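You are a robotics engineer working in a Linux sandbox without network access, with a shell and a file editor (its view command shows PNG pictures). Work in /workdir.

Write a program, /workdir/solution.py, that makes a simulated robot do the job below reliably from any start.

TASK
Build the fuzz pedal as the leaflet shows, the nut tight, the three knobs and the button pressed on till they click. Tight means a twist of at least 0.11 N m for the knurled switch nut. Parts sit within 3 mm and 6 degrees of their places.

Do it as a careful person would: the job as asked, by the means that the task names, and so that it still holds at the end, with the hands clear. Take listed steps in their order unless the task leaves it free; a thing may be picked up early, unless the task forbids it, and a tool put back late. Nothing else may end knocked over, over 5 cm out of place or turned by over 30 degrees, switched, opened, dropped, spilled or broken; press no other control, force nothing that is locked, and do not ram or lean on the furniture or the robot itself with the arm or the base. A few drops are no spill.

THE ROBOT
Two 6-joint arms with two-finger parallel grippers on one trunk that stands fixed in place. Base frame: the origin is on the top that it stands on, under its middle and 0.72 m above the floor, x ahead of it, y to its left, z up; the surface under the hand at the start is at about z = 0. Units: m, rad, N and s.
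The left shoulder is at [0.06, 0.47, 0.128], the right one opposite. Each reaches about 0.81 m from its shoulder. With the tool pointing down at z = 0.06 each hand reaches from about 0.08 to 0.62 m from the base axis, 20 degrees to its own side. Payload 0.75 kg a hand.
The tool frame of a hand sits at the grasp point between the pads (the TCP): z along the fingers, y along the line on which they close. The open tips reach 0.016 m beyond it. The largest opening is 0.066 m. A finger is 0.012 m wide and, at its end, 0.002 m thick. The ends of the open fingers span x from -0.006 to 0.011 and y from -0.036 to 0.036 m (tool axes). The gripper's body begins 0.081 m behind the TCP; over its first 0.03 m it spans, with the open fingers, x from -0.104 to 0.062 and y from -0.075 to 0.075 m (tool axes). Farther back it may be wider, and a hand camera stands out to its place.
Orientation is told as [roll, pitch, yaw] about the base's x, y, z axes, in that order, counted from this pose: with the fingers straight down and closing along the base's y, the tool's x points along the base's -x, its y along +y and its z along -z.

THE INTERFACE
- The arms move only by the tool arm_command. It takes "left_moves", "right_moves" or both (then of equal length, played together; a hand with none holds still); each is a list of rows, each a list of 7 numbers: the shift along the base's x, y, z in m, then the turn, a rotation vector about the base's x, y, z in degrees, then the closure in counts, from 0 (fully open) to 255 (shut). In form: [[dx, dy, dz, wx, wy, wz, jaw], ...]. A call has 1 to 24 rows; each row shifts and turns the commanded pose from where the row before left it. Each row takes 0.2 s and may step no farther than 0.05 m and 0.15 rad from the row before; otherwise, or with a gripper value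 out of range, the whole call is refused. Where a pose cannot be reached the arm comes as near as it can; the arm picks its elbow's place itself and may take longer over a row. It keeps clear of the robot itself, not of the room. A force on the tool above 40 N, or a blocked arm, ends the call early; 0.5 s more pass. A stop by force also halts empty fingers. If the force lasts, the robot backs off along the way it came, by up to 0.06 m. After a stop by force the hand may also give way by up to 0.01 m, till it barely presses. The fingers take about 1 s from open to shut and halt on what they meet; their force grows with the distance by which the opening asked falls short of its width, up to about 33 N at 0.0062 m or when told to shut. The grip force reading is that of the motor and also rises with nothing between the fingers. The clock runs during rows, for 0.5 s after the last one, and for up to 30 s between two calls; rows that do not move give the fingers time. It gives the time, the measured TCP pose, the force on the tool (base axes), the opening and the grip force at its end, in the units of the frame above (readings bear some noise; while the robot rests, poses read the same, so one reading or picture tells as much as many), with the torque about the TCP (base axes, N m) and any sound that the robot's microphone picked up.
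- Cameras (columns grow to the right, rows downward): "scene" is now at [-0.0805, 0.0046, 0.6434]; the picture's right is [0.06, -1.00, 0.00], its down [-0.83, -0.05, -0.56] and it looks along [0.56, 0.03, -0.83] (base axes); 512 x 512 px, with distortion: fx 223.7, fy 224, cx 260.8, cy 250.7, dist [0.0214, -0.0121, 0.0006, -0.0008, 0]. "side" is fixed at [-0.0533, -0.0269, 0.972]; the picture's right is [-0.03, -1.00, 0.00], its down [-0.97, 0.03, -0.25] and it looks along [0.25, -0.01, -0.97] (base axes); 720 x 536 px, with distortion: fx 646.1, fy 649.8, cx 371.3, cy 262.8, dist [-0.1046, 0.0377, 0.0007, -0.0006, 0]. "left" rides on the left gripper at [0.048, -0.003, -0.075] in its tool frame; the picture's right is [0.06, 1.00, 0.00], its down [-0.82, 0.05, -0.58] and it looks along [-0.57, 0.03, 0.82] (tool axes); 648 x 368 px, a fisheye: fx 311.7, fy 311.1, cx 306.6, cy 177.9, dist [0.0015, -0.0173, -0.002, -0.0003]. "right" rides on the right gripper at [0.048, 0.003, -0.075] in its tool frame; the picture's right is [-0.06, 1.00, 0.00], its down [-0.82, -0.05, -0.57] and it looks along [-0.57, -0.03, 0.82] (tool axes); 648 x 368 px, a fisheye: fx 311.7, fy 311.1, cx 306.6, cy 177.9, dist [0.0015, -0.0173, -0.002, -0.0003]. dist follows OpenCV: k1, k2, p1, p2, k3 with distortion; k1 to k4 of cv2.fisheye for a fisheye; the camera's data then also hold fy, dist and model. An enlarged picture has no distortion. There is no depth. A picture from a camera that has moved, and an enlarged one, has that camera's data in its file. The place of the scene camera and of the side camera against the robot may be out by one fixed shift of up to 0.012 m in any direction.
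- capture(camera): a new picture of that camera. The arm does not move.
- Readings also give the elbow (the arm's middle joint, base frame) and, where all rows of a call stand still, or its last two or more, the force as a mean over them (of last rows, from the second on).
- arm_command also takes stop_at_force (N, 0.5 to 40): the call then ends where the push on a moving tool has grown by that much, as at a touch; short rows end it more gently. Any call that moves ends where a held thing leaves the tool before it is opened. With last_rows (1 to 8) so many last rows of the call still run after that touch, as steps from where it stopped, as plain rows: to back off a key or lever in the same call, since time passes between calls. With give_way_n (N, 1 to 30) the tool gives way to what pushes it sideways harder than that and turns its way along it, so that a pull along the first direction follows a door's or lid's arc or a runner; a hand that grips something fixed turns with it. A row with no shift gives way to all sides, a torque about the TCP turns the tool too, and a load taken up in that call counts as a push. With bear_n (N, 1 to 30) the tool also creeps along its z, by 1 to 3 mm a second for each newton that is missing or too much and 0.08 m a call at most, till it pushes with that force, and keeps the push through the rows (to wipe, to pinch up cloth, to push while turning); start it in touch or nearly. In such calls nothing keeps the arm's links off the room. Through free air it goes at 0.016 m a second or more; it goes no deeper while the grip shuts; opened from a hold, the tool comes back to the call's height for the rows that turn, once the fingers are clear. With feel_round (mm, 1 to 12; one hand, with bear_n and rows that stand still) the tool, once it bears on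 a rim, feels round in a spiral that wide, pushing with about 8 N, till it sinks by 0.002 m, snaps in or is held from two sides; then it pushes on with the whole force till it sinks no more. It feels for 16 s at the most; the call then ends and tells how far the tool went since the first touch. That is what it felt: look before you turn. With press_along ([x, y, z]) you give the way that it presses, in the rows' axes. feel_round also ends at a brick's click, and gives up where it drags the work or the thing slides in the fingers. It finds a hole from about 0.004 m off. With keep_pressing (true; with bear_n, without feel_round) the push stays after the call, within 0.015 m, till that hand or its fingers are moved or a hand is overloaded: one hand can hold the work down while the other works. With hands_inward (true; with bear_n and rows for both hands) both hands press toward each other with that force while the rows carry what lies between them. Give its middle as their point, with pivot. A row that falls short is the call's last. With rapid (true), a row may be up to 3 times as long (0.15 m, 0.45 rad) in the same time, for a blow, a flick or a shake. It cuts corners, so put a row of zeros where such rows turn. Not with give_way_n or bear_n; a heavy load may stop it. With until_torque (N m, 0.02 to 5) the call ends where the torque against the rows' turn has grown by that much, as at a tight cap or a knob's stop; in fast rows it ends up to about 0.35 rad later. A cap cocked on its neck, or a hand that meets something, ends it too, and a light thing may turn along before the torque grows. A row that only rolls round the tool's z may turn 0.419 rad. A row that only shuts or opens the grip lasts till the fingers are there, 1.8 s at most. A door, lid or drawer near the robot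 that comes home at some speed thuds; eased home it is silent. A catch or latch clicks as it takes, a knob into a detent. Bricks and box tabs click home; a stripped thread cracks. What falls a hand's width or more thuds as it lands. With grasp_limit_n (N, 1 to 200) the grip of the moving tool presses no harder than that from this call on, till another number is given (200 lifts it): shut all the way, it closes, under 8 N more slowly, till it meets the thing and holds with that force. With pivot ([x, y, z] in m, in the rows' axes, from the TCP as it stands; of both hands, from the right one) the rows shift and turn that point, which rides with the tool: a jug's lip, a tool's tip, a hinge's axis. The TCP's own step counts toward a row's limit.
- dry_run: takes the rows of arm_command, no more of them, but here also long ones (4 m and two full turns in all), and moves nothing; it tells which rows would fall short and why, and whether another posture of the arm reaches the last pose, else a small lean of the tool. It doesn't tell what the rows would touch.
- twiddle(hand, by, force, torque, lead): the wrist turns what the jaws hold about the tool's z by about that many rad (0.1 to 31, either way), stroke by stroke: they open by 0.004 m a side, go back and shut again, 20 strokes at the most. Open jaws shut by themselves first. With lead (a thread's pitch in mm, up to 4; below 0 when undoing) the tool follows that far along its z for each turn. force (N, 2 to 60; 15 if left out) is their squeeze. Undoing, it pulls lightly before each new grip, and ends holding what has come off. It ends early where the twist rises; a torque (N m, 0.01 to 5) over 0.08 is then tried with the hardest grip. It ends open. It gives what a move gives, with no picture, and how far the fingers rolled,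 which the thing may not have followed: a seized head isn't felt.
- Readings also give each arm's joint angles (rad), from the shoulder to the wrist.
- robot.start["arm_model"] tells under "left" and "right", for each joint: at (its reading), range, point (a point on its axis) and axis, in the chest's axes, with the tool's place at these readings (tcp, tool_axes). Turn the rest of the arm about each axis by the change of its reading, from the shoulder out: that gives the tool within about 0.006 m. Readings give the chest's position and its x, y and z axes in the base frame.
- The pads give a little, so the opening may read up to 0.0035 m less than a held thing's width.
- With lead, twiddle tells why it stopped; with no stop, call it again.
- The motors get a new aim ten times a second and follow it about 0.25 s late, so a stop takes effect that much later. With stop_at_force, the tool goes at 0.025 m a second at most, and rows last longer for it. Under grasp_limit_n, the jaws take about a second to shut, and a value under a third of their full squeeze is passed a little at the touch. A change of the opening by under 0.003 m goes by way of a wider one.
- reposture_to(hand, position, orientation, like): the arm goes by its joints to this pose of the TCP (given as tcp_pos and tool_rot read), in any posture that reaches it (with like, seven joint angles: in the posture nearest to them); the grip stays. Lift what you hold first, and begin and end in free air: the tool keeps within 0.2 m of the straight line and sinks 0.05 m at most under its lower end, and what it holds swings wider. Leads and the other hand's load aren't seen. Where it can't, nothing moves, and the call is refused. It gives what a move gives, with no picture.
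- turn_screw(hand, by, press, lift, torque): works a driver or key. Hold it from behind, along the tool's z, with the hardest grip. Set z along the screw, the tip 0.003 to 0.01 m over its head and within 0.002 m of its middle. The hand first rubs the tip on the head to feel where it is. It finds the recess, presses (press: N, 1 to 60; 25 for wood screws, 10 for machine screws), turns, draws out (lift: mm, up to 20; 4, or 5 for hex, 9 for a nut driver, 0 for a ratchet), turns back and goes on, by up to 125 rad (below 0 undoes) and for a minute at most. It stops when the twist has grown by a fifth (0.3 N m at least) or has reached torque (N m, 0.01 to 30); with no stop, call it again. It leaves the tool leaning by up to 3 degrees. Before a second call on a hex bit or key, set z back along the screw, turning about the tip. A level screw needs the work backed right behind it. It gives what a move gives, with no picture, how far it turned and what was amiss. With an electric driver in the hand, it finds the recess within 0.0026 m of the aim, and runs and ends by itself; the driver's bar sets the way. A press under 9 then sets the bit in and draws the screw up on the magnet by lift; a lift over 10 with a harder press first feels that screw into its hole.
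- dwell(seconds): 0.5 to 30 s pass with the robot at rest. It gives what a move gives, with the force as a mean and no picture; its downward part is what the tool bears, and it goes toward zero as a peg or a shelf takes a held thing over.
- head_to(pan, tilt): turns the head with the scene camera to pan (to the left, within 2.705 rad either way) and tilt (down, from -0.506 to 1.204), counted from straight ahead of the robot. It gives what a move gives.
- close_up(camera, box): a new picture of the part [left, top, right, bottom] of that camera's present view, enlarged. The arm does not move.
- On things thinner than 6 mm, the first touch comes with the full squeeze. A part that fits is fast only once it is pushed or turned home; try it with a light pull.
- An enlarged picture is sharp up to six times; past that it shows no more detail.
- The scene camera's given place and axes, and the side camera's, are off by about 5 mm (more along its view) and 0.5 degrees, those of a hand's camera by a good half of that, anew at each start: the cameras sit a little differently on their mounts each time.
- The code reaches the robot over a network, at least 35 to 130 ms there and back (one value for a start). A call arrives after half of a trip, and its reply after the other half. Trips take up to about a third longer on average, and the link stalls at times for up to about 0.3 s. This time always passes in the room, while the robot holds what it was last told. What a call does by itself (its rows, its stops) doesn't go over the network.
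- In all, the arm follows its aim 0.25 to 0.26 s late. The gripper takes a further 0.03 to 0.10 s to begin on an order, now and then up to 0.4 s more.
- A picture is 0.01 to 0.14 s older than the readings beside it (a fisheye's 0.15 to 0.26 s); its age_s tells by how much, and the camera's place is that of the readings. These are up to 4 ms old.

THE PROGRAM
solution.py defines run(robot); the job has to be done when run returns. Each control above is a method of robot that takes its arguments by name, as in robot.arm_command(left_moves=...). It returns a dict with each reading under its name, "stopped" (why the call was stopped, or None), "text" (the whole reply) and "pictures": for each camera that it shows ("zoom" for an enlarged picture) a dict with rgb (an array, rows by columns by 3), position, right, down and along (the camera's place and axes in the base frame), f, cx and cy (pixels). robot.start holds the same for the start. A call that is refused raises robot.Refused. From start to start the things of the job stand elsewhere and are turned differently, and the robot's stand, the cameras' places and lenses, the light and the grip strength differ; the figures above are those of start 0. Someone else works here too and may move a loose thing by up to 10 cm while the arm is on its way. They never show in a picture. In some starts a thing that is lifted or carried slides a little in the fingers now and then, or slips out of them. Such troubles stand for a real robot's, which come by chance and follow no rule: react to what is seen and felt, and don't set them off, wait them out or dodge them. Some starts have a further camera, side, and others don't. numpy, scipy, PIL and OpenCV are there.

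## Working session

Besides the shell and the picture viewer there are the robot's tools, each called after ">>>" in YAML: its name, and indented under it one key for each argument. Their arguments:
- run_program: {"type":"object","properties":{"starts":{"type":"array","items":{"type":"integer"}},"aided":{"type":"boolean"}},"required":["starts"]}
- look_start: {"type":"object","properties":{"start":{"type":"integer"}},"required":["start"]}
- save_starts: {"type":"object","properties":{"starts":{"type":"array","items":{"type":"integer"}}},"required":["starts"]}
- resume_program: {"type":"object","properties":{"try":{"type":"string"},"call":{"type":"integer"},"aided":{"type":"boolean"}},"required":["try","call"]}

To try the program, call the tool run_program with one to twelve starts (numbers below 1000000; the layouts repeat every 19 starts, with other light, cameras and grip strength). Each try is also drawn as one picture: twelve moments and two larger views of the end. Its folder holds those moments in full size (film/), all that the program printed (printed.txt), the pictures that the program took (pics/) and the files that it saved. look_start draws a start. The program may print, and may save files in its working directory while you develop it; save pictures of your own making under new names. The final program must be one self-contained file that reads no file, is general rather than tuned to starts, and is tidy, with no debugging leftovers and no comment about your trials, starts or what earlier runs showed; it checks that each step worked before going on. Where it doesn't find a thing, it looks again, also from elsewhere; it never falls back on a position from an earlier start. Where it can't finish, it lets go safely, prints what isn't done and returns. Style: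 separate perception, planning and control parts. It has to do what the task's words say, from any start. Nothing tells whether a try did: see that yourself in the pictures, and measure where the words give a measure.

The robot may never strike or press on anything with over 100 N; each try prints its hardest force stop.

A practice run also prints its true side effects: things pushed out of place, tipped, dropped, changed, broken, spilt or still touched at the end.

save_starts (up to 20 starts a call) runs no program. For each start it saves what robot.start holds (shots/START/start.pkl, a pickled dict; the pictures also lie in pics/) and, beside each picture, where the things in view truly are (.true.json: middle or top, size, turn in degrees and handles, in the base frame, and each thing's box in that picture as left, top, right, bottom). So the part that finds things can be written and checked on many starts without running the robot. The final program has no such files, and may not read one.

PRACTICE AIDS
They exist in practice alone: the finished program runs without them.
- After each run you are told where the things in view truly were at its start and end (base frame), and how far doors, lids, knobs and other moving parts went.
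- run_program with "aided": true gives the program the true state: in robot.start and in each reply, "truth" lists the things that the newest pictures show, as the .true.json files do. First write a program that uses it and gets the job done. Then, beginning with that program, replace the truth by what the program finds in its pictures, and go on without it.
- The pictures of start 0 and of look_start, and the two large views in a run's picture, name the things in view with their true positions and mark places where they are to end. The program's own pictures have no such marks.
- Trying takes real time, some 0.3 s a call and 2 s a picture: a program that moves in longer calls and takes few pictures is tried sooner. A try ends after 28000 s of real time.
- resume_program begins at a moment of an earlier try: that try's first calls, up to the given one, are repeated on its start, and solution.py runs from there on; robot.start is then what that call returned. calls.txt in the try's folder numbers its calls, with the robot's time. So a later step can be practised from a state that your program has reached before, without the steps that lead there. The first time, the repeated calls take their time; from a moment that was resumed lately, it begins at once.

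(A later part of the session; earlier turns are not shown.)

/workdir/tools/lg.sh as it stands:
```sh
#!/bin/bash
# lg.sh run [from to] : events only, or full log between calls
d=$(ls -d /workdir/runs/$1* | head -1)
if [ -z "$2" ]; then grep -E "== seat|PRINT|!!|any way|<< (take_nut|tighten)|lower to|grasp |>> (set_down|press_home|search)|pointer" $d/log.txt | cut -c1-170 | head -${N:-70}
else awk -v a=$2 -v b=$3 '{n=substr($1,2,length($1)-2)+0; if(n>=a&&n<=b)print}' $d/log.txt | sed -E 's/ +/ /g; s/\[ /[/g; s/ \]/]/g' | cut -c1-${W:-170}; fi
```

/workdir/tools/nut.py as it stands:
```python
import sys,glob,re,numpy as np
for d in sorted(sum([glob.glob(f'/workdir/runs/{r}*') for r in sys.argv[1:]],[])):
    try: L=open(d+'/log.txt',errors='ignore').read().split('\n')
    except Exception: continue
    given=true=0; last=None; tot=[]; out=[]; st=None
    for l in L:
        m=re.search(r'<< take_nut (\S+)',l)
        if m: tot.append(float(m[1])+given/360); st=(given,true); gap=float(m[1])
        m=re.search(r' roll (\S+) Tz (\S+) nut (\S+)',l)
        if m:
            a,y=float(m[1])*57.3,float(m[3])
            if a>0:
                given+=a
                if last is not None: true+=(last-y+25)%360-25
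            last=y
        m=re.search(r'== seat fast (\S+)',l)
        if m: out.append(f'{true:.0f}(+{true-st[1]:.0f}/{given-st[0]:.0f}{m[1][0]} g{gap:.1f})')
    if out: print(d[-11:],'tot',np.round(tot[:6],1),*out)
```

>>> run_program:
  starts: [42,43,45,46,47,48]
  aided: true

```text
start 42: the program ran to its end; ended at 981 s after 653 calls; force stops 0; side effects: none; picture: runs/041_start42/film.png
truly, at the start (base frame, m): pedal base middle [0.218, 0.029, 0.029], turned -70.0 degrees; block battery middle [0.22, 0.138, 0.014], turned 16.0 degrees; circuit board middle [0.379, 0.333, 0.025], turned -140.0 degrees; pedal shell middle [0.422, 0.018, 0.014], turned -148.0 degrees; nylon washer middle [0.26, -0.12, 0.017], turned -90.0 degrees; knurled switch nut middle [0.229, -0.182, 0.012], turned 142.0 degrees; footswitch button middle [0.232, -0.308, 0.006], turned -144.0 degrees; blue pedal knob middle [0.207, -0.058, 0.008], turned -53.0 degrees; red pedal knob middle [0.48, -0.282, 0.008], turned -13.0 degrees; cream pedal knob middle [0.418, -0.236, 0.008], turned 72.0 degrees; boom microphone middle [0.48, -0.17, 0.287], turned 90.0 degrees; case board middle [0.323, 0.234, 0.008], turned -92.0 degrees; knob board middle [0.29, -0.175, 0.008], turned -90.0 degrees; pedal leaflet middle [0.604, -0.02, 0.133], turned -90.0 degrees; pickup leaflet middle [0.604, 0.405, 0.133], turned -90.0 degrees
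truly, at the end (base frame, m): pedal base middle [0.217, 0.017, 0.029], turned -127.0 degrees; block battery middle [0.208, 0.021, 0.014], turned -126.0 degrees; circuit board middle [0.241, -0.001, 0.028], turned -127.0 degrees; pedal shell middle [0.217, 0.016, 0.019], turned -128.0 degrees; nylon washer middle [0.185, 0.039, 0.035], turned -144.0 degrees; knurled switch nut middle [0.185, 0.04, 0.04], turned -13.0 degrees; footswitch button middle [0.185, 0.04, 0.056], turned -107.0 degrees; blue pedal knob middle [0.229, 0.007, 0.043], turned -127.0 degrees; red pedal knob middle [0.258, 0.005, 0.043], turned -127.0 degrees; cream pedal knob middle [0.239, -0.02, 0.043], turned -126.0 degrees; case board middle [0.323, 0.234, 0.008], turned -92.0 degrees; knob board middle [0.29, -0.175, 0.008], turned -90.0 degrees; pickup leaflet middle [0.604, 0.405, 0.133], turned -90.0 degrees; boom microphone middle [0.48, -0.17, 0.287], turned 90.0 degrees
[104] the battery does not sit right; taking it up again
[653] the pedal is built
calls 653 t 981 real 1584

start 43: the program ran to its end; ended at 952 s after 623 calls; force stops 0; side effects: none; picture: runs/041_start43/film.png
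truly, at the start (base frame, m): pedal base middle [0.158, 0.067, 0.029], turned 103.0 degrees; block battery middle [0.158, 0.26, 0.015], turned -31.0 degrees; circuit board middle [0.305, 0.436, 0.017], turned 84.0 degrees; pedal shell middle [0.355, 0.174, 0.014], turned -51.0 degrees; nylon washer middle [0.21, -0.07, 0.017], turned -90.0 degrees; knurled switch nut middle [0.237, -0.308, 0.004], turned 110.0 degrees; footswitch button middle [0.38, -0.112, 0.006], turned 159.0 degrees; blue pedal knob middle [0.281, -0.253, 0.008], turned 70.0 degrees; red pedal knob middle [0.154, -0.118, 0.008], turned 124.0 degrees; cream pedal knob middle [0.249, -0.045, 0.016], turned -81.0 degrees; boom microphone middle [0.43, -0.12, 0.287], turned 90.0 degrees; knob board middle [0.24, -0.125, 0.008], turned -90.0 degrees; pedal leaflet middle [0.554, 0.03, 0.133], turned -90.0 degrees; case board middle [0.252, 0.302, 0.008], turned -85.0 degrees; pickup leaflet middle [0.554, 0.455, 0.133], turned -90.0 degrees
truly, at the end (base frame, m): pedal base middle [0.175, 0.03, 0.029], turned 86.0 degrees; block battery middle [0.184, 0.028, 0.014], turned 86.0 degrees; circuit board middle [0.145, 0.032, 0.028], turned 85.0 degrees; pedal shell middle [0.175, 0.03, 0.019], turned 84.0 degrees; nylon washer middle [0.214, 0.027, 0.035], turned 94.0 degrees; knurled switch nut middle [0.213, 0.027, 0.04], turned 93.0 degrees; footswitch button middle [0.213, 0.027, 0.056], turned -86.0 degrees; blue pedal knob middle [0.159, 0.031, 0.043], turned 86.0 degrees; red pedal knob middle [0.134, 0.017, 0.043], turned 85.0 degrees; cream pedal knob middle [0.136, 0.049, 0.043], turned 85.0 degrees; case board middle [0.252, 0.302, 0.008], turned -85.0 degrees; pickup leaflet middle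 [0.554, 0.455, 0.133], turned -90.0 degrees; boom microphone middle [0.43, -0.12, 0.287], turned 90.0 degrees; knob board middle [0.24, -0.126, 0.008], turned -90.0 degrees
[623] the pedal is built
calls 623 t 952 real 1517

start 45: the program ran to its end; ended at 967 s after 702 calls; force stops 0; side effects: none; picture: runs/041_start45/film.png
truly, at the start (base frame, m): pedal base middle [0.178, 0.052, 0.029], turned 90.0 degrees; block battery middle [0.088, 0.135, 0.009], turned -50.0 degrees; circuit board middle [0.408, 0.085, 0.017], turned -43.0 degrees; pedal shell middle [0.386, 0.374, 0.022], turned 46.0 degrees; nylon washer middle [0.26, -0.07, 0.017], turned -90.0 degrees; knurled switch nut middle [0.348, 0.004, 0.004], turned -123.0 degrees; footswitch button middle [0.363, -0.078, 0.011], turned 101.0 degrees; blue pedal knob middle [0.202, -0.136, 0.008], turned 125.0 degrees; red pedal knob middle [0.212, 0.119, 0.008], turned -166.0 degrees; cream pedal knob middle [0.297, -0.262, 0.008], turned 99.0 degrees; boom microphone middle [0.48, -0.12, 0.287], turned 90.0 degrees; knob board middle [0.29, -0.125, 0.008], turned -90.0 degrees; case board middle [0.345, 0.278, 0.008], turned -110.0 degrees; pedal leaflet middle [0.604, 0.03, 0.133], turned -90.0 degrees; pickup leaflet middle [0.604, 0.455, 0.133], turned -90.0 degrees
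truly, at the end (base frame, m): pedal base middle [0.183, 0.049, 0.029], turned 85.0 degrees; block battery middle [0.192, 0.048, 0.014], turned 85.0 degrees; circuit board middle [0.153, 0.053, 0.028], turned 83.0 degrees; pedal shell middle [0.183, 0.05, 0.019], turned 82.0 degrees; nylon washer middle [0.222, 0.045, 0.035], turned 127.0 degrees; knurled switch nut middle [0.221, 0.046, 0.04], turned 103.0 degrees; footswitch button middle [0.221, 0.046, 0.056], turned 141.0 degrees; blue pedal knob middle [0.167, 0.051, 0.043], turned 83.0 degrees; red pedal knob middle [0.141, 0.038, 0.043], turned 83.0 degrees; cream pedal knob middle [0.145, 0.07, 0.043], turned 82.0 degrees; case board middle [0.345, 0.278, 0.008], turned -110.0 degrees; pickup leaflet middle [0.604, 0.455, 0.133], turned -90.0 degrees; knob board middle [0.289, -0.126, 0.008], turned -89.0 degrees; boom microphone middle [0.48, -0.12, 0.287], turned 90.0 degrees
[75] the battery does not sit right; taking it up again
[106] the battery does not sit right; taking it up again
[702] the pedal is built
calls 702 t 967 real 1625

start 46: the program ran to its end; ended at 953 s after 658 calls; force stops 0; side effects: none; picture: runs/041_start46/film.png
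truly, at the start (base frame, m): pedal base middle [0.314, 0.055, 0.029], turned -152.0 degrees; block battery middle [0.104, 0.095, 0.009], turned -155.0 degrees; circuit board middle [0.192, 0.108, 0.017], turned 180.0 degrees; pedal shell middle [0.273, 0.261, 0.022], turned 115.0 degrees; nylon washer middle [0.26, -0.07, 0.017], turned -90.0 degrees; knurled switch nut middle [0.228, 0.017, 0.004], turned 165.0 degrees; footswitch button middle [0.213, -0.254, 0.006], turned -122.0 degrees; blue pedal knob middle [0.327, -0.137, 0.016], turned 60.0 degrees; red pedal knob middle [0.457, -0.082, 0.008], turned -104.0 degrees; cream pedal knob middle [0.403, 0.027, 0.008], turned -77.0 degrees; boom microphone middle [0.48, -0.12, 0.287], turned 90.0 degrees; knob board middle [0.29, -0.125, 0.008], turned -90.0 degrees; case board middle [0.358, 0.251, 0.008], turned -103.0 degrees; pedal leaflet middle [0.604, 0.03, 0.133], turned -90.0 degrees
truly, at the end (base frame, m): pedal base middle [0.167, 0.001, 0.029], turned 172.0 degrees; block battery middle [0.169, 0.01, 0.014], turned 172.0 degrees; circuit board middle [0.163, -0.028, 0.028], turned 171.0 degrees; pedal shell middle [0.167, 0.001, 0.019], turned 170.0 degrees; nylon washer middle [0.173, 0.039, 0.035], turned -37.0 degrees; knurled switch nut middle [0.173, 0.04, 0.04], turned 13.0 degrees; footswitch button middle [0.173, 0.04, 0.056], turned -139.0 degrees; blue pedal knob middle [0.165, -0.015, 0.043], turned 171.0 degrees; red pedal knob middle [0.177, -0.041, 0.043], turned 171.0 degrees; cream pedal knob middle [0.145, -0.036, 0.043], turned 170.0 degrees; case board middle [0.358, 0.251, 0.008], turned -103.0 degrees; pickup leaflet middle [0.604, 0.455, 0.133], turned -90.0 degrees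; knob board middle [0.29, -0.125, 0.008], turned -90.0 degrees; boom microphone middle [0.48, -0.12, 0.287], turned 90.0 degrees
[133] the circuit board does not sit right; taking it up again
[658] the pedal is built
calls 658 t 953 real 1585

start 47: the program ran to its end; ended at 1031 s after 712 calls; force stops 0; side effects: none; picture: runs/041_start47/film.png
truly, at the start (base frame, m): pedal base middle [0.268, 0.052, 0.029], turned -17.0 degrees; block battery middle [0.299, 0.275, 0.017], turned 43.0 degrees; circuit board middle [0.427, 0.071, 0.017], turned -94.0 degrees; pedal shell middle [0.429, 0.225, 0.019], turned -34.0 degrees; nylon washer middle [0.26, -0.07, 0.017], turned -90.0 degrees; knurled switch nut middle [0.42, -0.097, 0.004], turned -111.0 degrees; footswitch button middle [0.406, -0.011, 0.006], turned 7.0 degrees; blue pedal knob middle [0.361, -0.257, 0.008], turned 50.0 degrees; red pedal knob middle [0.207, -0.053, 0.008], turned -19.0 degrees; cream pedal knob middle [0.231, -0.275, 0.008], turned -159.0 degrees; boom microphone middle [0.48, -0.12, 0.287], turned 90.0 degrees; knob board middle [0.29, -0.125, 0.008], turned -90.0 degrees; case board middle [0.325, 0.276, 0.008], turned -124.0 degrees; pedal leaflet middle [0.604, 0.03, 0.133], turned -90.0 degrees
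truly, at the end (base frame, m): pedal base middle [0.203, 0.022, 0.029], turned 90.0 degrees; block battery middle [0.213, 0.022, 0.014], turned 90.0 degrees; circuit board middle [0.173, 0.023, 0.028], turned 88.0 degrees; pedal shell middle [0.203, 0.023, 0.019], turned 88.0 degrees; nylon washer middle [0.242, 0.021, 0.035], turned 116.0 degrees; knurled switch nut middle [0.242, 0.022, 0.04], turned 165.0 degrees; footswitch button middle [0.242, 0.022, 0.056], turned 36.0 degrees; blue pedal knob middle [0.187, 0.023, 0.043], turned 90.0 degrees; red pedal knob middle [0.162, 0.008, 0.043], turned 89.0 degrees; cream pedal knob middle [0.163, 0.04, 0.043], turned 89.0 degrees; case board middle [0.325, 0.276, 0.008], turned -124.0 degrees; pickup leaflet middle [0.604, 0.455, 0.133], turned -90.0 degrees; knob board middle [0.29, -0.125, 0.008], turned -90.0 degrees; boom microphone middle [0.48, -0.12, 0.287], turned 90.0 degrees
[507] the red knob cannot be taken as it seems to lie
[523] the red knob cannot be taken as it seems to lie
[539] the red knob cannot be taken as it seems to lie
[712] the pedal is built
calls 712 t 1031 real 1631

start 48: the program ran to its end; ended at 1014 s after 692 calls; force stops 0; side effects: none; picture: runs/041_start48/film.png
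truly, at the start (base frame, m): pedal base middle [0.317, 0.095, 0.029], turned 97.0 degrees; block battery middle [0.199, 0.125, 0.009], turned -19.0 degrees; circuit board middle [0.459, 0.234, 0.021], turned -79.0 degrees; pedal shell middle [0.297, 0.379, 0.022], turned 82.0 degrees; nylon washer middle [0.26, -0.07, 0.017], turned -90.0 degrees; knurled switch nut middle [0.144, 0.002, 0.004], turned -174.0 degrees; footswitch button middle [0.356, 0.023, 0.006], turned -26.0 degrees; blue pedal knob middle [0.087, -0.142, 0.008], turned -48.0 degrees; red pedal knob middle [0.332, -0.268, 0.008], turned -45.0 degrees; cream pedal knob middle [0.474, -0.16, 0.008], turned -25.0 degrees; boom microphone middle [0.48, -0.12, 0.287], turned 90.0 degrees; knob board middle [0.29, -0.125, 0.008], turned -90.0 degrees; case board middle [0.333, 0.31, 0.008], turned -79.0 degrees; pedal leaflet middle [0.604, 0.03, 0.133], turned -90.0 degrees; pickup leaflet middle [0.604, 0.455, 0.133], turned -90.0 degrees
truly, at the end (base frame, m): pedal base middle [0.232, 0.017, 0.029], turned 86.0 degrees; block battery middle [0.241, 0.017, 0.014], turned 86.0 degrees; circuit board middle [0.202, 0.02, 0.028], turned 85.0 degrees; pedal shell middle [0.232, 0.018, 0.019], turned 85.0 degrees; nylon washer middle [0.271, 0.014, 0.035], turned -176.0 degrees; knurled switch nut middle [0.271, 0.014, 0.04], turned -32.0 degrees; footswitch button middle [0.271, 0.014, 0.056], turned -31.0 degrees; blue pedal knob middle [0.216, 0.019, 0.043], turned 86.0 degrees; red pedal knob middle [0.191, 0.005, 0.043], turned 85.0 degrees; cream pedal knob middle [0.193, 0.037, 0.043], turned 87.0 degrees; case board middle [0.333, 0.31, 0.008], turned -79.0 degrees; pickup leaflet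 middle [0.604, 0.455, 0.133], turned -90.0 degrees; knob board middle [0.29, -0.125, 0.008], turned -90.0 degrees; boom microphone middle [0.48, -0.12, 0.287], turned 90.0 degrees
[98] the battery does not sit right; taking it up again
[132] the battery does not sit right; taking it up again
[537] the red knob is not where it was seen
[692] the pedal is built
calls 692 t 1014 real 1623
```

```bash
cd /workdir && python3 tools/nut.py 041; for s in 42 43 45 46 47 48; do echo "== $s snaps $(grep -ac 'snap' runs/041_start$s/log.txt) cracks $(grep -ac 'crack' runs/041_start$s/log.txt) thud $(grep -ac thud runs/041_start$s/log.txt)"; grep -a "== seat batt\|== seat board" runs/041_start$s/log.txt | cut -c1-170; done
```

```text
041_start42 tot [5.4 5.6 5.6 5.8 5.7 5.6] 2079(+236/241F g0.5) 2182(+103/138F g1.1) 2258(+76/138F g0.8) 2261(+3/34T g0.0) 2263(+2/34T g0.1) 2276(+13/86T g0.1)
041_start43 tot [5.5 5.7 5.6 5.5 5.6 5.5] 2065(+231/241F g0.6) 2207(+142/138F g-0.3) 2260(+53/103F g0.3) 2267(+7/34T g0.7) 2282(+15/52T g0.6) 2285(+3/52T g0.5)
041_start45 tot [5.3 5.7 5.7 5.8 5.6 5.6] 2073(+232/241F g0.6) 2165(+92/86T g-0.1) 2250(+85/103F g-0.4) 2268(+18/52T g-0.6) 2272(+4/52T g-0.7) 2281(+9/52T g0.0)
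041_start46 tot [5.7 5.5 5.8 5.7 5.7 5.6] 2080(+251/241F g0.6) 2221(+141/138F g-0.1) 2227(+6/69T g-0.8) 2227(+0/34T g-0.6) 2227(+0/34T g-0.7)
041_start47 tot [5.6 5.8 6.  5.9 6.  5.8] 2084(+250/241F g1.0) 2190(+106/103F g1.4) 2251(+61/103F g-0.2) 2261(+10/34T g-0.4) 2262(+1/34T g-0.5) 2262(+0/34T g-0.5)
041_start48 tot [5.7 5.7 5.7 5.8 5.8 5.8] 2092(+245/241F g0.6) 2234(+142/172F g-0.1) 2235(+1/34T g-0.5) 2236(+1/34T g-0.3) 2237(+1/34T g-0.2)
== 42 snaps 4 cracks 0 thud 0
[104] == seat battery clicked False [-1.3  6.5  2.4 11.1 -0.1  0.4] true [-1.1  3.7  3.5  0.   0.   0. ] tilt 11 False
[138] == seat battery clicked False [ 1.3  0.9 -0.4 -0.1 -0.1 -0. ] true [0.9 0.2 1.5 0.  0.  0. ] tilt 0 True
[168] == seat board clicked False [ 0.1 -0.5 -0.3 -0.2  0.  -0. ] true [0.5 0.  1.  0.  0.  0. ] tilt 0 True
== 43 snaps 4 cracks 0 thud 0
[99] == seat battery clicked False [-1.2  0.5 -0.2  0.4  0.3 -0. ] true [-1.2  1.   1.5  0.   0.   0. ] tilt 0 True
[131] == seat board clicked False [-0.5  0.  -0.  -0.1  0.   0.3] true [-0.5  0.   1.   0.   0.   0. ] tilt 0 True
== 45 snaps 4 cracks 0 thud 0
[75] == seat battery clicked False [-3.1 -0.5  1.2  0.9  5.4  0.6] true [-2.  -0.   2.5  0.   0.   1. ] tilt 5 False
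[106] == seat battery clicked False [-3.4  0.2  1.1  1.1  5.7  0.8] true [-2.  -0.   2.5  0.   0.   1. ] tilt 5 False
[137] == seat battery clicked False [-1.1  0.2 -0.6  0.1  0.   0.3] true [-1.   1.   1.5  0.   0.   0. ] tilt 0 True
[172] == seat board clicked False [-0.5 -0.1  0.  -0.1 -0.1  0.2] true [-1.  0.  1.  0.  0.  0.] tilt 0 True
== 46 snaps 4 cracks 0 thud 0
[101] == seat battery clicked False [-0.2  1.1 -0.4  0.6 -0.1 -0.7] true [0.  1.  1.5 0.  0.  0. ] tilt 0 True
[133] == seat board clicked False [-0.3 -0.   1.8 -0.2  0.3 -0.2] true [0. 1. 1. 0. 0. 0.] tilt 0 False
== 47 snaps 4 cracks 0 thud 0
[106] == seat battery clicked False [-1.3  0.5  0.   0.8  0.3 -0.1] true [-1.2  0.   1.5  0.   0.   0. ] tilt 0 True
[139] == seat board clicked False [ 0.3 -0.1  0.  -0.  -0.1 -0.1] true [-0.5  0.   1.   0.   0.   0. ] tilt 0 True
== 48 snaps 4 cracks 0 thud 0
[98] == seat battery clicked False [-3.6 -0.4  1.3  0.8  5.3  0.1] true [-3.  -0.   3.5  0.   0.   1. ] tilt 5 False
[132] == seat battery clicked False [-0.3 -3.4  0.7 -9.3 -0.2  1.7] true [ 0.  -1.   3.5  0.   0.   2. ] tilt 10 False
[162] == seat battery clicked False [ 0.4  0.4 -0.7  0.1  0.1 -0.1] true [-0.   1.   1.5  0.   0.   0. ] tilt 0 True
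[198] == seat board clicked False [ 0.1 -0.3 -0.1 -0.  -0.1  0.1] true [-0.5  0.   1.   0.   0.   0. ] tilt 0 True
```

```bash
cd /workdir && W=190 tools/lg.sh 041_start45 50 106
```

```text
[50] fit battery 0.82 136 chi 0 f898 innov [-0.1 -0.1 -0.2 0.1 -0.1 0.] sd [1.4 1.2 1. 1.5 1.5 1.5] 0.3s
[51] t=93 l 3 [2.7 -4.1 0.3] p [86.9 134.3 23.5] F [0.4, 3.5, 2.1] Tz 0.06 w 62.1 0.1 
[52] t=94 l 3 [-2.4 1.7 1.8] p [85.5 133.9 23.5] F [-0.1, 1.1, -2.7] Tz -0.07 w 62.1 0.0 
[53] t=96 l 1 [0. 0. 0.] p [85.5 134. 23.6] F [0.1, -3.3, 0.0] Tz -0.03 w 46.8 32.4 
[54] t=98 l 7 [0.6 -0.1 43.7] p [85.4 135.2 61.1] F [0.0, -3.1, -9.4] Tz -0.05 w 46.8 33.1 
[54] == step battery t=98
[54] >> deliver battery
[55] fit battery 0.80 123 chi 0 f911 innov [0. -0.3 0. 0.3 -0.1 0.1] sd [1.3 1.3 1.2 3.4 3.4 3.4] 0.4s
[55] >> insert battery
[56] t=103 l 12 [53.1 -38.8 9.7] p [136.2 96.1 76.5] F [-2.5, 10.3, -1.7] Tz -0.04 w 46.8 33.1 
[57] t=106 l 14 [54.5 -41.7 18.7] p [191.2 54.3 94.9] F [-4.6, 11.3, -2.7] Tz -0.08 w 46.8 33.2 
[58] fit base 0.68 113 chi 6 f1082 innov [0.5 -0.3 1.5 1. -0.5 -0.1] sd [2.2 2.1 1.1 0.4 0.5 1.1] 0.3s
[59] fit battery 0.82 126 chi 0 f993 innov [-0. -0.1 -0.2 0. 0. -0.] sd [0.5 0.5 0.6 1.5 1.5 1.5] 0.2s
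[60] t=109 l 9 [0.5 -0.2 -57.7] p [191.8 51.3 40.6] F [-0.1, -0.9, 4.7] Tz -0.03 w 46.8 33.2 
[60] lower from [-1.9 0.2 11. -0.1 0.1 0.2]
[61] t=110 l 3 [0.4 0.4 2.1] p [191.7 52.6 38.2] F [1.2, -6.5, 2.1] Tz 0.05 w 46.8 33.1 
[61] lower to 9.0 [-0.6 0.2 8.6 -0.1 0.1 0.2]
[62] fit base 0.79 156 chi 1 f565 innov [-0. 0.6 0.6 0.1 -0.4 -0.] sd [1.8 1.3 1. 0.3 0.4 1.] 0.4s
[63] fit battery 0.78 119 chi 0 f998 innov [-0.1 0. 0.2 -0.1 0.4 -0.1] sd [0.5 0.5 0.6 1.5 1.5 1.5] 0.2s
[63] lined up battery True [-0.9 -0. 8.3 -0.3 0.8 0.2] true [-1. 1. 10.5 0. 0. 0.] tilt 1
[63] lower from [-0.9 -0. 8.3 -0.3 0.8 0.2]
[64] t=112 l 3 [0.1 -1.5 -5.1] p [191.3 53. 33.8] F [-4.2, 11.6, -0.7] Tz -0.02 w 46.8 32.7 
[64] lower to 4.0 [0.2 0.2 3.9 0. -0.1 0.1]
[65] fit battery 0.79 121 chi 0 f998 innov [0. -0. -0. -0.1 -0.1 0.] sd [0.5 0.5 0.6 1.5 1.5 1.5] 0.2s
[65] lower from [-0.3 0.4 3.8 -0.1 -0.2 0.1]
[66] t=114 l 3 [-0.5 2. -6.9] p [191.7 51.8 32.4] F [0.6, -2.2, 6.8] Tz -0.09 w 46.8 32.6 
[66] push 2.2
[67] t=115 l 3 [0.4 0.4 -2.2] p [192. 51.5 32.] F [1.6, -4.7, 11.3] Tz -0.07 w 46.8 32.6 
[67] push 7.4
[67] lower to HELD -8.0 [-1.3 -0.4 2.2 -0.1 0.4 -0.1]
[68] fit battery 0.79 129 chi 0 f998 innov [-0. 0. 0. 0.4 0.2 -0.] sd [0.5 0.5 0.6 1.5 1.5 1.5] 0.2s
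[69] t=132 l 10 [0. 0. 0.] {'bear_n': 8, 'press_along': [0, 0, -1], 'feel_round': 2} p [192.3 50.7 30.6] F [2.2, -5.5, 10.2] Tz -0.04 w 46.8 33.2 the left tool went since the first touch: [0
[69] push 7.5
[70] fit battery 0.80 124 chi 3 f998 innov [-0.3 0. 0.7 0.3 1.6 0.] sd [0.5 0.5 0.6 1.5 1.5 1.5] 0.1s
[71] t=134 l 2 [0.1 -4.7 12.5] p [192.4 50.8 30.7] F [2.8, -6.5, -2.2] Tz 0.05 w 46.8 33.5 
[72] t=135 l 1 [0. 0. 0.] p [192.6 50.8 30.8] F [-0.8, 3.5, -1.4] Tz 0.03 w 53.6 0.1 
[73] t=137 l 7 [-0.7 -0.7 52.4] p [191.7 52.5 74.2] F [0.0, -1.6, -7.3] Tz -0.05 w 53.6 0.0 
[74] fit base 0.73 174 chi 1 f791 innov [-0.3 -0.3 0.7 0. -0.2 0.2] sd [1.9 1.5 1. 0.2 0.3 1.1] 0.2s
[75] fit battery 0.73 123 chi 4 f1262 innov [-0.8 0.6 -0.3 0.6 2.9 0.2] sd [1.3 0.9 1. 1.5 1.5 1.6] 0.1s
[75] PRINT the battery does not sit right; taking it up again
[75] == seat battery clicked False [-3.1 -0.5 1.2 0.9 5.4 0.6] true [-2. -0. 2.5 0. 0. 1.] tilt 5 False
[75] == step battery t=137
[75] >> pick battery
[75] grasp battery ('left', 'cost 4.1 open 62 z in part', array([0., 0., -1.]), 'cam side', array([-1., -0.])) 0.5s
[76] t=140 l 5 [2.5 9.9 27.4] p [193.1 59.2 106.4] F [4.1, -13.7, -0.4] Tz -0.01 w 61.8 0.1 
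[77] fit battery 0.66 106 chi 1 f1472 innov [-0.2 -0.3 0.1 0.4 0.1 0.] sd [1.3 1.3 1. 0.4 0.4 0.4] 0.1s
[77] grasp battery ('left', 'cost 4.1 open 62 z in part', array([0., 0., -1.]), 'cam side', array([-1., -0.])) 0.4s
[78] t=144 l 6 [0.3 -5.5 -56.7] p [194.4 52.5 60.8] F [0.3, -0.6, 4.8] Tz -0.08 w 61.8 0.1 
[79] fit battery 0.71 107 chi 0 f1123 innov [0.3 0.5 -0.1 0.1 -0.1 -0.] sd [1.5 0.8 0.9 0.2 0.4 0.3] 0.1s
[80] t=145 l 6 [-3.3 -0.5 -11.9] p [192.2 53.5 50.1] F [-0.1, -1.3, 6.0] Tz -0.06 w 61.8 0.0 
[81] t=147 l 6 [0.9 -1.7 -16.6] p [192.8 53.2 32.3] F [-0.5, 1.9, 4.3] Tz 0.03 w 61.8 0.0 
[82] fit battery 0.75 113 chi 0 f913 innov [0.3 -0. -0.4 -0.5 -0.5 -0.1] sd [1.3 0.9 1. 1.5 1.5 1.5] 0.1s
[83] t=149 l 3 [0.7 -3.9 0.8] p [193. 52. 30.3] F [-3.7, 10.7, 0.4] Tz 0.08 w 61.8 0.1 
[84] t=150 l 1 [0. 0. 0.] p [193.2 51.7 30.3] F [-1.3, 6.2, 2.4] Tz 0.03 w 46.7 32.9 
[85] t=152 l 7 [1.6 0.6 50.3] p [193.6 52.5 68.4] F [1.5, -1.7, -9.2] Tz 0.06 w 46.7 32.7 
[85] == step battery t=152
[85] >> deliver battery
[86] fit battery 0.83 126 chi 0 f905 innov [0.3 0.1 -0.2 0.3 -0.1 0.3] sd [1.3 1.2 1.3 3.4 3.4 3.4] 0.2s
[86] >> insert battery
[87] t=155 l 5 [-2.7 1.8 16.2] p [191.6 54. 95.9] F [-3.1, 11.9, -1.9] Tz 0.01 w 46.7 33.2 
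[88] fit base 0.70 105 chi 1 f922 innov [0.1 -0.5 0.6 0.1 -0.1 0.] sd [1.9 1.7 1. 0.3 0.3 1.1] 0.2s
[89] fit battery 0.83 126 chi 0 f991 innov [0. 0. 0.1 -0. -0.1 0.] sd [0.5 0.5 0.6 1.5 1.5 1.5] 0.1s
[90] t=158 l 9 [2.4 1. -59.4] p [193.9 51.5 40.] F [0.4, -1.8, 4.7] Tz -0.03 w 46.7 32.8 
[90] lower from [-0.9 -1.1 10. -0.2 -0.1 0.1]
[91] t=159 l 3 [-1.7 -0.8 3.7] p [193.4 51.8 39.7] F [0.0, 0.8, 0.7] Tz -0.01 w 46.7 32.8 
[91] lower to 9.0 [-0.5 -0.5 9.7 0.1 -0.1 -0.3]
[92] fit base 0.79 151 chi 0 f580 innov [-0. 0.7 -0. 0.1 -0.1 -0.] sd [1.7 1.3 0.9 0.2 0.3 1.] 0.2s
[93] fit battery 0.75 115 chi 0 f991 innov [-0.1 0.1 0.2 0. 0.5 -0.1] sd [0.5 0.5 0.6 1.5 1.5 1.5] 0.1s
[94] t=160 l 3 [-1. 0.3 -5.2] p [191.8 52.2 37.4] F [-1.7, 6.2, 1.7] Tz 0.08 w 46.7 32.1 
[94] lined up battery True [-0.1 0.3 7.7 -0.2 -0. 0.2] true [0. 1. 9.5 0. 0. 0.] tilt 1
[94] lower from [-0.1 0.3 7.7 -0.2 -0. 0.2]
[95] t=162 l 3 [1.7 0.4 -4.7] p [192.3 51.7 33.2] F [0.4, -1.3, 3.1] Tz -0.05 w 46.7 32.5 
[95] lower to 4.0 [-0.5 -0.1 3.4 0. -0. 0.]
[96] fit battery 0.78 119 chi 0 f991 innov [0. -0. -0. -0.2 -0. -0.] sd [0.5 0.5 0.6 1.5 1.5 1.5] 0.2s
[96] lower from [-0.9 0.1 3.3 -0.2 -0.1 0.]
[97] t=163 l 3 [0. 0.1 -4.] p [192.6 50.2 32.3] F [-0.3, -1.8, 9.1] Tz -0.03 w 46.7 32.6 
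[97] push 4.4
[98] t=164 l 3 [0. -0. -0.8] p [192.6 50. 32.2] F [-0.9, 1.0, 9.1] Tz -0.05 w 46.7 32.8 
[98] push 3.9
[98] lower to HELD -8.0 [-2.3 -0.4 2.4 -0.2 0.4 -0.]
[99] fit battery 0.77 118 chi 0 f991 innov [-0. -0. 0. -0. 0.1 -0.] sd [0.5 0.5 0.6 1.5 1.5 1.5] 0.3s
[100] t=181 l 10 [0. 0. 0.] {'bear_n': 8, 'press_along': [0, 0, -1], 'feel_round': 2} p [192.6 50.2 30.] F [-3.1, 11.3, 10.9] Tz -0.03 w 47.2 33.4 the left tool went since the first touch: [
[100] push 4.8
[101] fit battery 0.80 119 chi 6 f991 innov [-0.3 0.1 1. 0.8 2.4 0.] sd [0.5 0.5 0.6 1.5 1.5 1.5] 0.2s
[102] t=183 l 2 [0.4 -5. 13.6] p [192.7 50.2 30.3] F [0.5, -1.4, -2.0] Tz -0.03 w 47.2 33.1 
[103] t=184 l 1 [0. 0. 0.] p [192.7 50.1 30.4] F [-1.2, 4.5, -3.1] Tz 0.01 w 54.1 0.0 
[104] t=186 l 7 [0.1 0.2 52.7] p [193.1 49.9 75.1] F [1.1, -2.1, -7.3] Tz 0.04 w 54.1 0.1 
[105] fit base 0.74 180 chi 0 f800 innov [-0.3 -0.5 0.4 -0. -0.1 0.1] sd [1.8 1.5 0.9 0.2 0.3 1.1] 0.3s
[106] fit battery 0.79 131 chi 3 f1249 innov [-0.7 0.5 -0.5 0.4 2.4 0.2] sd [1.3 0.9 1. 1.5 1.5 1.6] 0.3s
[106] PRINT the battery does not sit right; taking it up again
[106] == seat battery clicked False [-3.4 0.2 1.1 1.1 5.7 0.8] true [-2. -0. 2.5 0. 0. 1.] tilt 5 False
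[106] == step battery t=186
[106] >> pick battery
[106] grasp battery ('left', 'cost 4.4 open 62 z in part', array([0., 0., -1.]), 'cam side', array([-1., -0.])) 0.9s
```

```bash
cd /workdir && W=150 tools/lg.sh 041_start42 88 104 | grep -v "fit batt"; echo; W=150 tools/lg.sh 041_start48 116 132| grep -v "fit batt"
```

```text
[88] t=171 l 9 [0.3 0.9 -58.7] p [205.4 20.3 44.] F [0.5, -2.7, 4.9] Tz -0.03 w 47.1 32.5 
[88] lower from [1.1 1.2 11.6 0.1 -0.3 -0.3]
[89] t=173 l 3 [-1.8 0.5 -2.8] p [204.2 20.8 40.3] F [0.4, 0.2, 4.0] Tz 0.04 w 47.1 33.1 
[89] lower to 9.0 [0.9 -0.1 8. 0.1 0.3 0.2]
[90] fit base 0.74 145 chi 0 f559 innov [0.1 -0.3 -0.2 0.2 0. -0.3] sd [1.6 1.6 1. 0.3 0.3 1.] 0.3s
[91] lined up battery True [0.7 0.3 8.1 -0.1 0.3 0.3] true [0.9 0.2 9.5 0. 0. 0.] tilt 1
[91] lower from [0.7 0.3 8.1 -0.1 0.3 0.3]
[92] t=175 l 3 [1.9 -0.2 3.2] p [204.8 22.7 35.9] F [4.0, -12.4, -0.2] Tz 0.0 w 47.1 32.5 
[92] lower to 4.0 [-0.8 -0.3 3.6 -0.2 -0. 0.]
[93] lower from [-0.9 -0.3 4. -0.3 0. -0.]
[94] t=177 l 3 [-1.8 0.4 -10.8] p [205.5 21.1 35.4] F [2.2, -5.5, 8.4] Tz 0.07 w 47.1 33.1 
[94] push 4.4
[95] t=178 l 3 [-0.5 0.4 -0.8] p [205.5 21. 35.5] F [-1.6, 7.1, 6.3] Tz 0.04 w 47.1 33.1 
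[96] t=179 l 3 [-0.3 0.4 -1.5] p [205.5 21. 35.4] F [1.0, -2.9, 9.1] Tz 0.06 w 47.1 33.1 
[96] push 4.5
[96] lower to HELD -8.0 [0.4 1.3 3.2 0.3 -0.3 0.]
[98] t=196 l 10 [0. 0. 0.] {'bear_n': 8, 'press_along': [0, 0, -1], 'feel_round': 2} p [206.6 20.3 33.1] F [-3.6, 5.0, 11.1] Tz -0.13 w 47.1 32.7 the 
[98] push 5.0
[100] t=198 l 2 [4.1 -4.6 15.1] p [210. 20.3 34.5] F [-4.5, 8.1, -3.0] Tz 0.03 w 47.1 32.6 
[101] t=199 l 1 [0. 0. 0.] p [212.6 20.8 34.6] F [-3.0, 4.9, -1.9] Tz 0.01 w 54.3 0.0 
[102] t=201 l 7 [3.2 2.1 53.4] p [215.6 22.8 78.1] F [0.8, -1.0, -7.3] Tz 0.03 w 54.3 0.0 
[103] fit base 0.66 172 chi 0 f726 innov [-0.2 0.6 -0.2 0.1 -0.1 -0.2] sd [1.7 1.7 1. 0.3 0.3 1.1] 0.3s
[104] PRINT the battery does not sit right; taking it up again
[104] == seat battery clicked False [-1.3 6.5 2.4 11.1 -0.1 0.4] true [-1.1 3.7 3.5 0. 0. 0.] tilt 11 False
[104] == step battery t=201
[104] >> pick battery
[104] grasp battery ('left', 'cost 1.8 open 62 z in part', array([0., 0., -1.]), 'cam side', array([-0.9, 0.5])) 0.6s

[117] t=206 l 3 [2.6 0.6 4.3] p [244.5 16. 39.2] F [-0.8, 0.5, -0.1] Tz 0.02 w 46.9 33.3 
[118] t=207 l 3 [0.8 0.6 -0.6] p [244.5 16.2 39.1] F [-0.2, -2.0, 1.1] Tz 0.01 w 46.9 33.0 
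[118] lined up battery True [-0.8 0.5 9.5 0. 0.1 0.1] true [-1. -0. 11.5 0. 0. 1.] tilt 1
[118] lower from [-0.8 0.5 9.5 0. 0.1 0.1]
[119] t=208 l 3 [-0.3 1.3 -9.] p [245.8 17. 34.2] F [-2.9, 5.1, 1.4] Tz 0.01 w 46.9 32.5 
[119] lower to 4.0 [0.1 -0.8 4.6 0.1 -0.1 0.1]
[120] lower from [0.2 -1.1 4.6 0. -0.2 0.1]
[121] t=210 l 3 [-2.2 -2.2 2.7] p [245.9 17. 31.9] F [3.2, -7.2, 0.6] Tz -0.02 w 46.9 33.0 
[122] t=211 l 3 [-0.5 1.2 -9.2] p [246.1 16.3 31.9] F [0.0, -1.8, 9.3] Tz 0.05 w 46.9 32.7 
[122] push 4.5
[123] t=212 l 3 [0.8 0.3 -0.] p [246.1 16.2 31.9] F [-1.9, 3.9, 9.5] Tz 0.0 w 46.9 32.7 
[123] push 3.4
[123] lower to HELD -8.0 [-0.9 -1.2 2.2 -0.3 0.2 0.]
[125] t=230 l 10 [0. 0. 0.] {'bear_n': 8, 'press_along': [0, 0, -1], 'feel_round': 2} p [247.1 15.4 29.7] F [1.6, -3.8, 10.5] Tz -0.17 w 46.9 32.8 the
[125] push 7.2
[128] t=231 l 2 [3.4 -3.9 15.5] p [246.7 16.1 29.8] F [-1.4, 3.5, -3.8] Tz -0.03 w 46.9 33.2 
[129] t=232 l 1 [0. 0. 0.] p [246.6 16. 30.] F [-3.3, 4.6, -3.5] Tz -0.03 w 53.9 0.0 
[130] t=234 l 7 [0.3 -0.9 54.3] p [246.8 15.7 76.8] F [1.0, -0.5, -7.4] Tz -0.03 w 53.9 0.1 
[131] fit base 0.71 191 chi 1 f792 innov [-1. -0.1 0.4 0.1 -0. 0.] sd [1.8 1.6 1. 0.2 0.3 1.1] 0.4s
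[132] PRINT the battery does not sit right; taking it up again
[132] == seat battery clicked False [-0.3 -3.4 0.7 -9.3 -0.2 1.7] true [0. -1. 3.5 0. 0. 2.] tilt 10 False
[132] == step battery t=234
[132] >> pick battery
[132] grasp battery ('left', 'cost 2.3 open 62 z in part', array([0., 0., -1.]), 'cam side', array([-1., -0.])) 0.6s
```

```bash
cd /workdir && W=200 tools/lg.sh 041_start47 490 560 | grep -vE "^\[[0-9]+\] t="; ls runs/041_start47/ov | awk '$1>="490" && $1<"560"' | tr '\n' ' '
```

```text
[491] fit nut 0.80 89 chi 0 f1745 innov [0. 0.5 0.2 0.4 0.5 0.] sd [0.8 1.3 1.1 1.6 1.6 18.1] 0.1s
[493] << take_nut -0.54
[493] >> tighten
[494] push 15.3
[495] push 16.3
[495] roll 0.3 Tz 0.3 nut 76.0 base 91.0 [0.202, 0.02, 0.029]
[496] push 13.9
[496] roll 0.3 Tz 0.32 nut 76.0 base 90.0 [0.202, 0.02, 0.029]
[497] << tighten 600.0
[497] == seat fast True 0.6 way -0.68 bear 16 true [0. 0. 0.5 0. 0. 75.] tilt 0
[502] fit shell 0.82 181 chi 3 f507 innov [0.2 -1. -0.3 0.1 0.2 -1.3] sd [1.8 1.6 0.9 0.2 0.3 1.1] 0.2s
[503] fit switch 0.89 26 chi 1 f1658 innov [0.2 0.1 -0.2 0.5 0.1 0.1] sd [1.4 0.5 0.5 0.2 0.2 1.9] 0.1s
[503] == step red t=691
[503] >> pick red
[503] grasp red ('right', 'cost 2.0 open 31 z in part', array([-0.17, 0.04, -0.98]), 'cam side', array([0.9, -0.2])) 2.7s
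[506] >> recognise red
[507] level red 0.87 68 merit 61 tilt 1
[507] fit red 0.88 71 chi 12 f1289 innov [-4.5 1.2 1.1 9. 24.1 -0.1] sd [4.2 4.3 5.1 8. 8. 4.1] 0.9s
[507] colour red red
[507] pointer [-0.41 0.12]
[507] << recognise True
[507] grasp red None 3.0s
[507] !! trouble Trouble('the red knob cannot be taken as it seems to lie')
[507] PRINT the red knob cannot be taken as it seems to lie
[507] >> recover
[520] survey base [0 2 0] battery [-1 0 -1] board [0 2 -1] shell [0 1 -1] washer [0 2 -1] nut [0 1 -1] red [2 0 -1] cream [-2 -2 0] blue [-2 -1 0] button [-2 -1 -1] 2.6s
[520] == step red t=723
[520] >> pick red
[520] grasp red ('right', 'cost 1.8 open 31 z in part', array([-0.17, 0.04, -0.98]), 'cam side', array([0.9, -0.2])) 3.2s
[522] >> recognise red
[523] level red 0.86 70 merit 61 tilt 0
[523] fit red 0.86 68 chi 11 f1311 innov [-4.4 1.1 0.5 9.2 23.7 0.] sd [4. 4.2 5. 8. 8. 4.1] 1.0s
[523] colour red red
[523] pointer [-0.33 0.15]
[523] << recognise True
[523] grasp red None 3.1s
[523] !! trouble Trouble('the red knob cannot be taken as it seems to lie')
[523] PRINT the red knob cannot be taken as it seems to lie
[523] >> recover
[536] survey base [0 2 0] battery [-1 0 -1] board [0 2 -1] shell [0 1 -1] washer [0 2 0] nut [0 1 -1] red [2 0 -1] cream [-2 -2 0] blue [-3 -2 0] button [-3 -1 -1] 2.5s
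[536] == step red t=755
[536] >> pick red
[536] grasp red ('right', 'cost 1.8 open 31 z in part', array([-0.17, 0.04, -0.98]), 'cam side', array([0.9, -0.2])) 6.4s
[538] >> recognise red
[539] level red 0.87 67 merit 59 tilt 1
[539] fit red 0.87 68 chi 11 f1309 innov [-4.1 1.4 0.8 9. 23.9 -0.1] sd [4. 4.1 5. 8. 8. 4.1] 1.1s
[539] colour red red
[539] pointer [-0.42 0.1]
[539] << recognise True
[539] grasp red None 3.1s
[539] !! trouble Trouble('the red knob cannot be taken as it seems to lie')
[539] PRINT the red knob cannot be taken as it seems to lie
[539] >> recover
[544] >> take_stock
[555] mic 0.32 median 0.11 [496. -124.] true [0.48, -0.12, 0.287] 2.1s
[555] survey base [5 4 0] battery [4 2 -1] board [5 4 -1] shell [5 3 -1] washer [5 3 -1] nut [5 3 -1] red [5 2 -1] cream [0 0 0] blue [1 0 0] button [4 1 -1] 3.3s
[555] == step red t=791
[555] >> get_bearings
[558] fit shell 0.67 101 chi 24 f349 innov [-5.1 -5. 2.9 -8.2 5.9 0.6] sd [18.4 18.7 11.8 2.6 3. 5.2] 0.5s
[559] fit switch 0.86 20 chi 60 f1555 innov [-2.7 -0.7 -2.2 1.6 -1.6 -2.] sd [1.3 0.5 0.7 0.7 0.3 1.8] 0.1s
491.jpg 502.jpg 503.jpg 507.jpg 520map.jpg 523.jpg 536map.jpg 539.jpg 555map.jpg 558.jpg 559.jpg 
```

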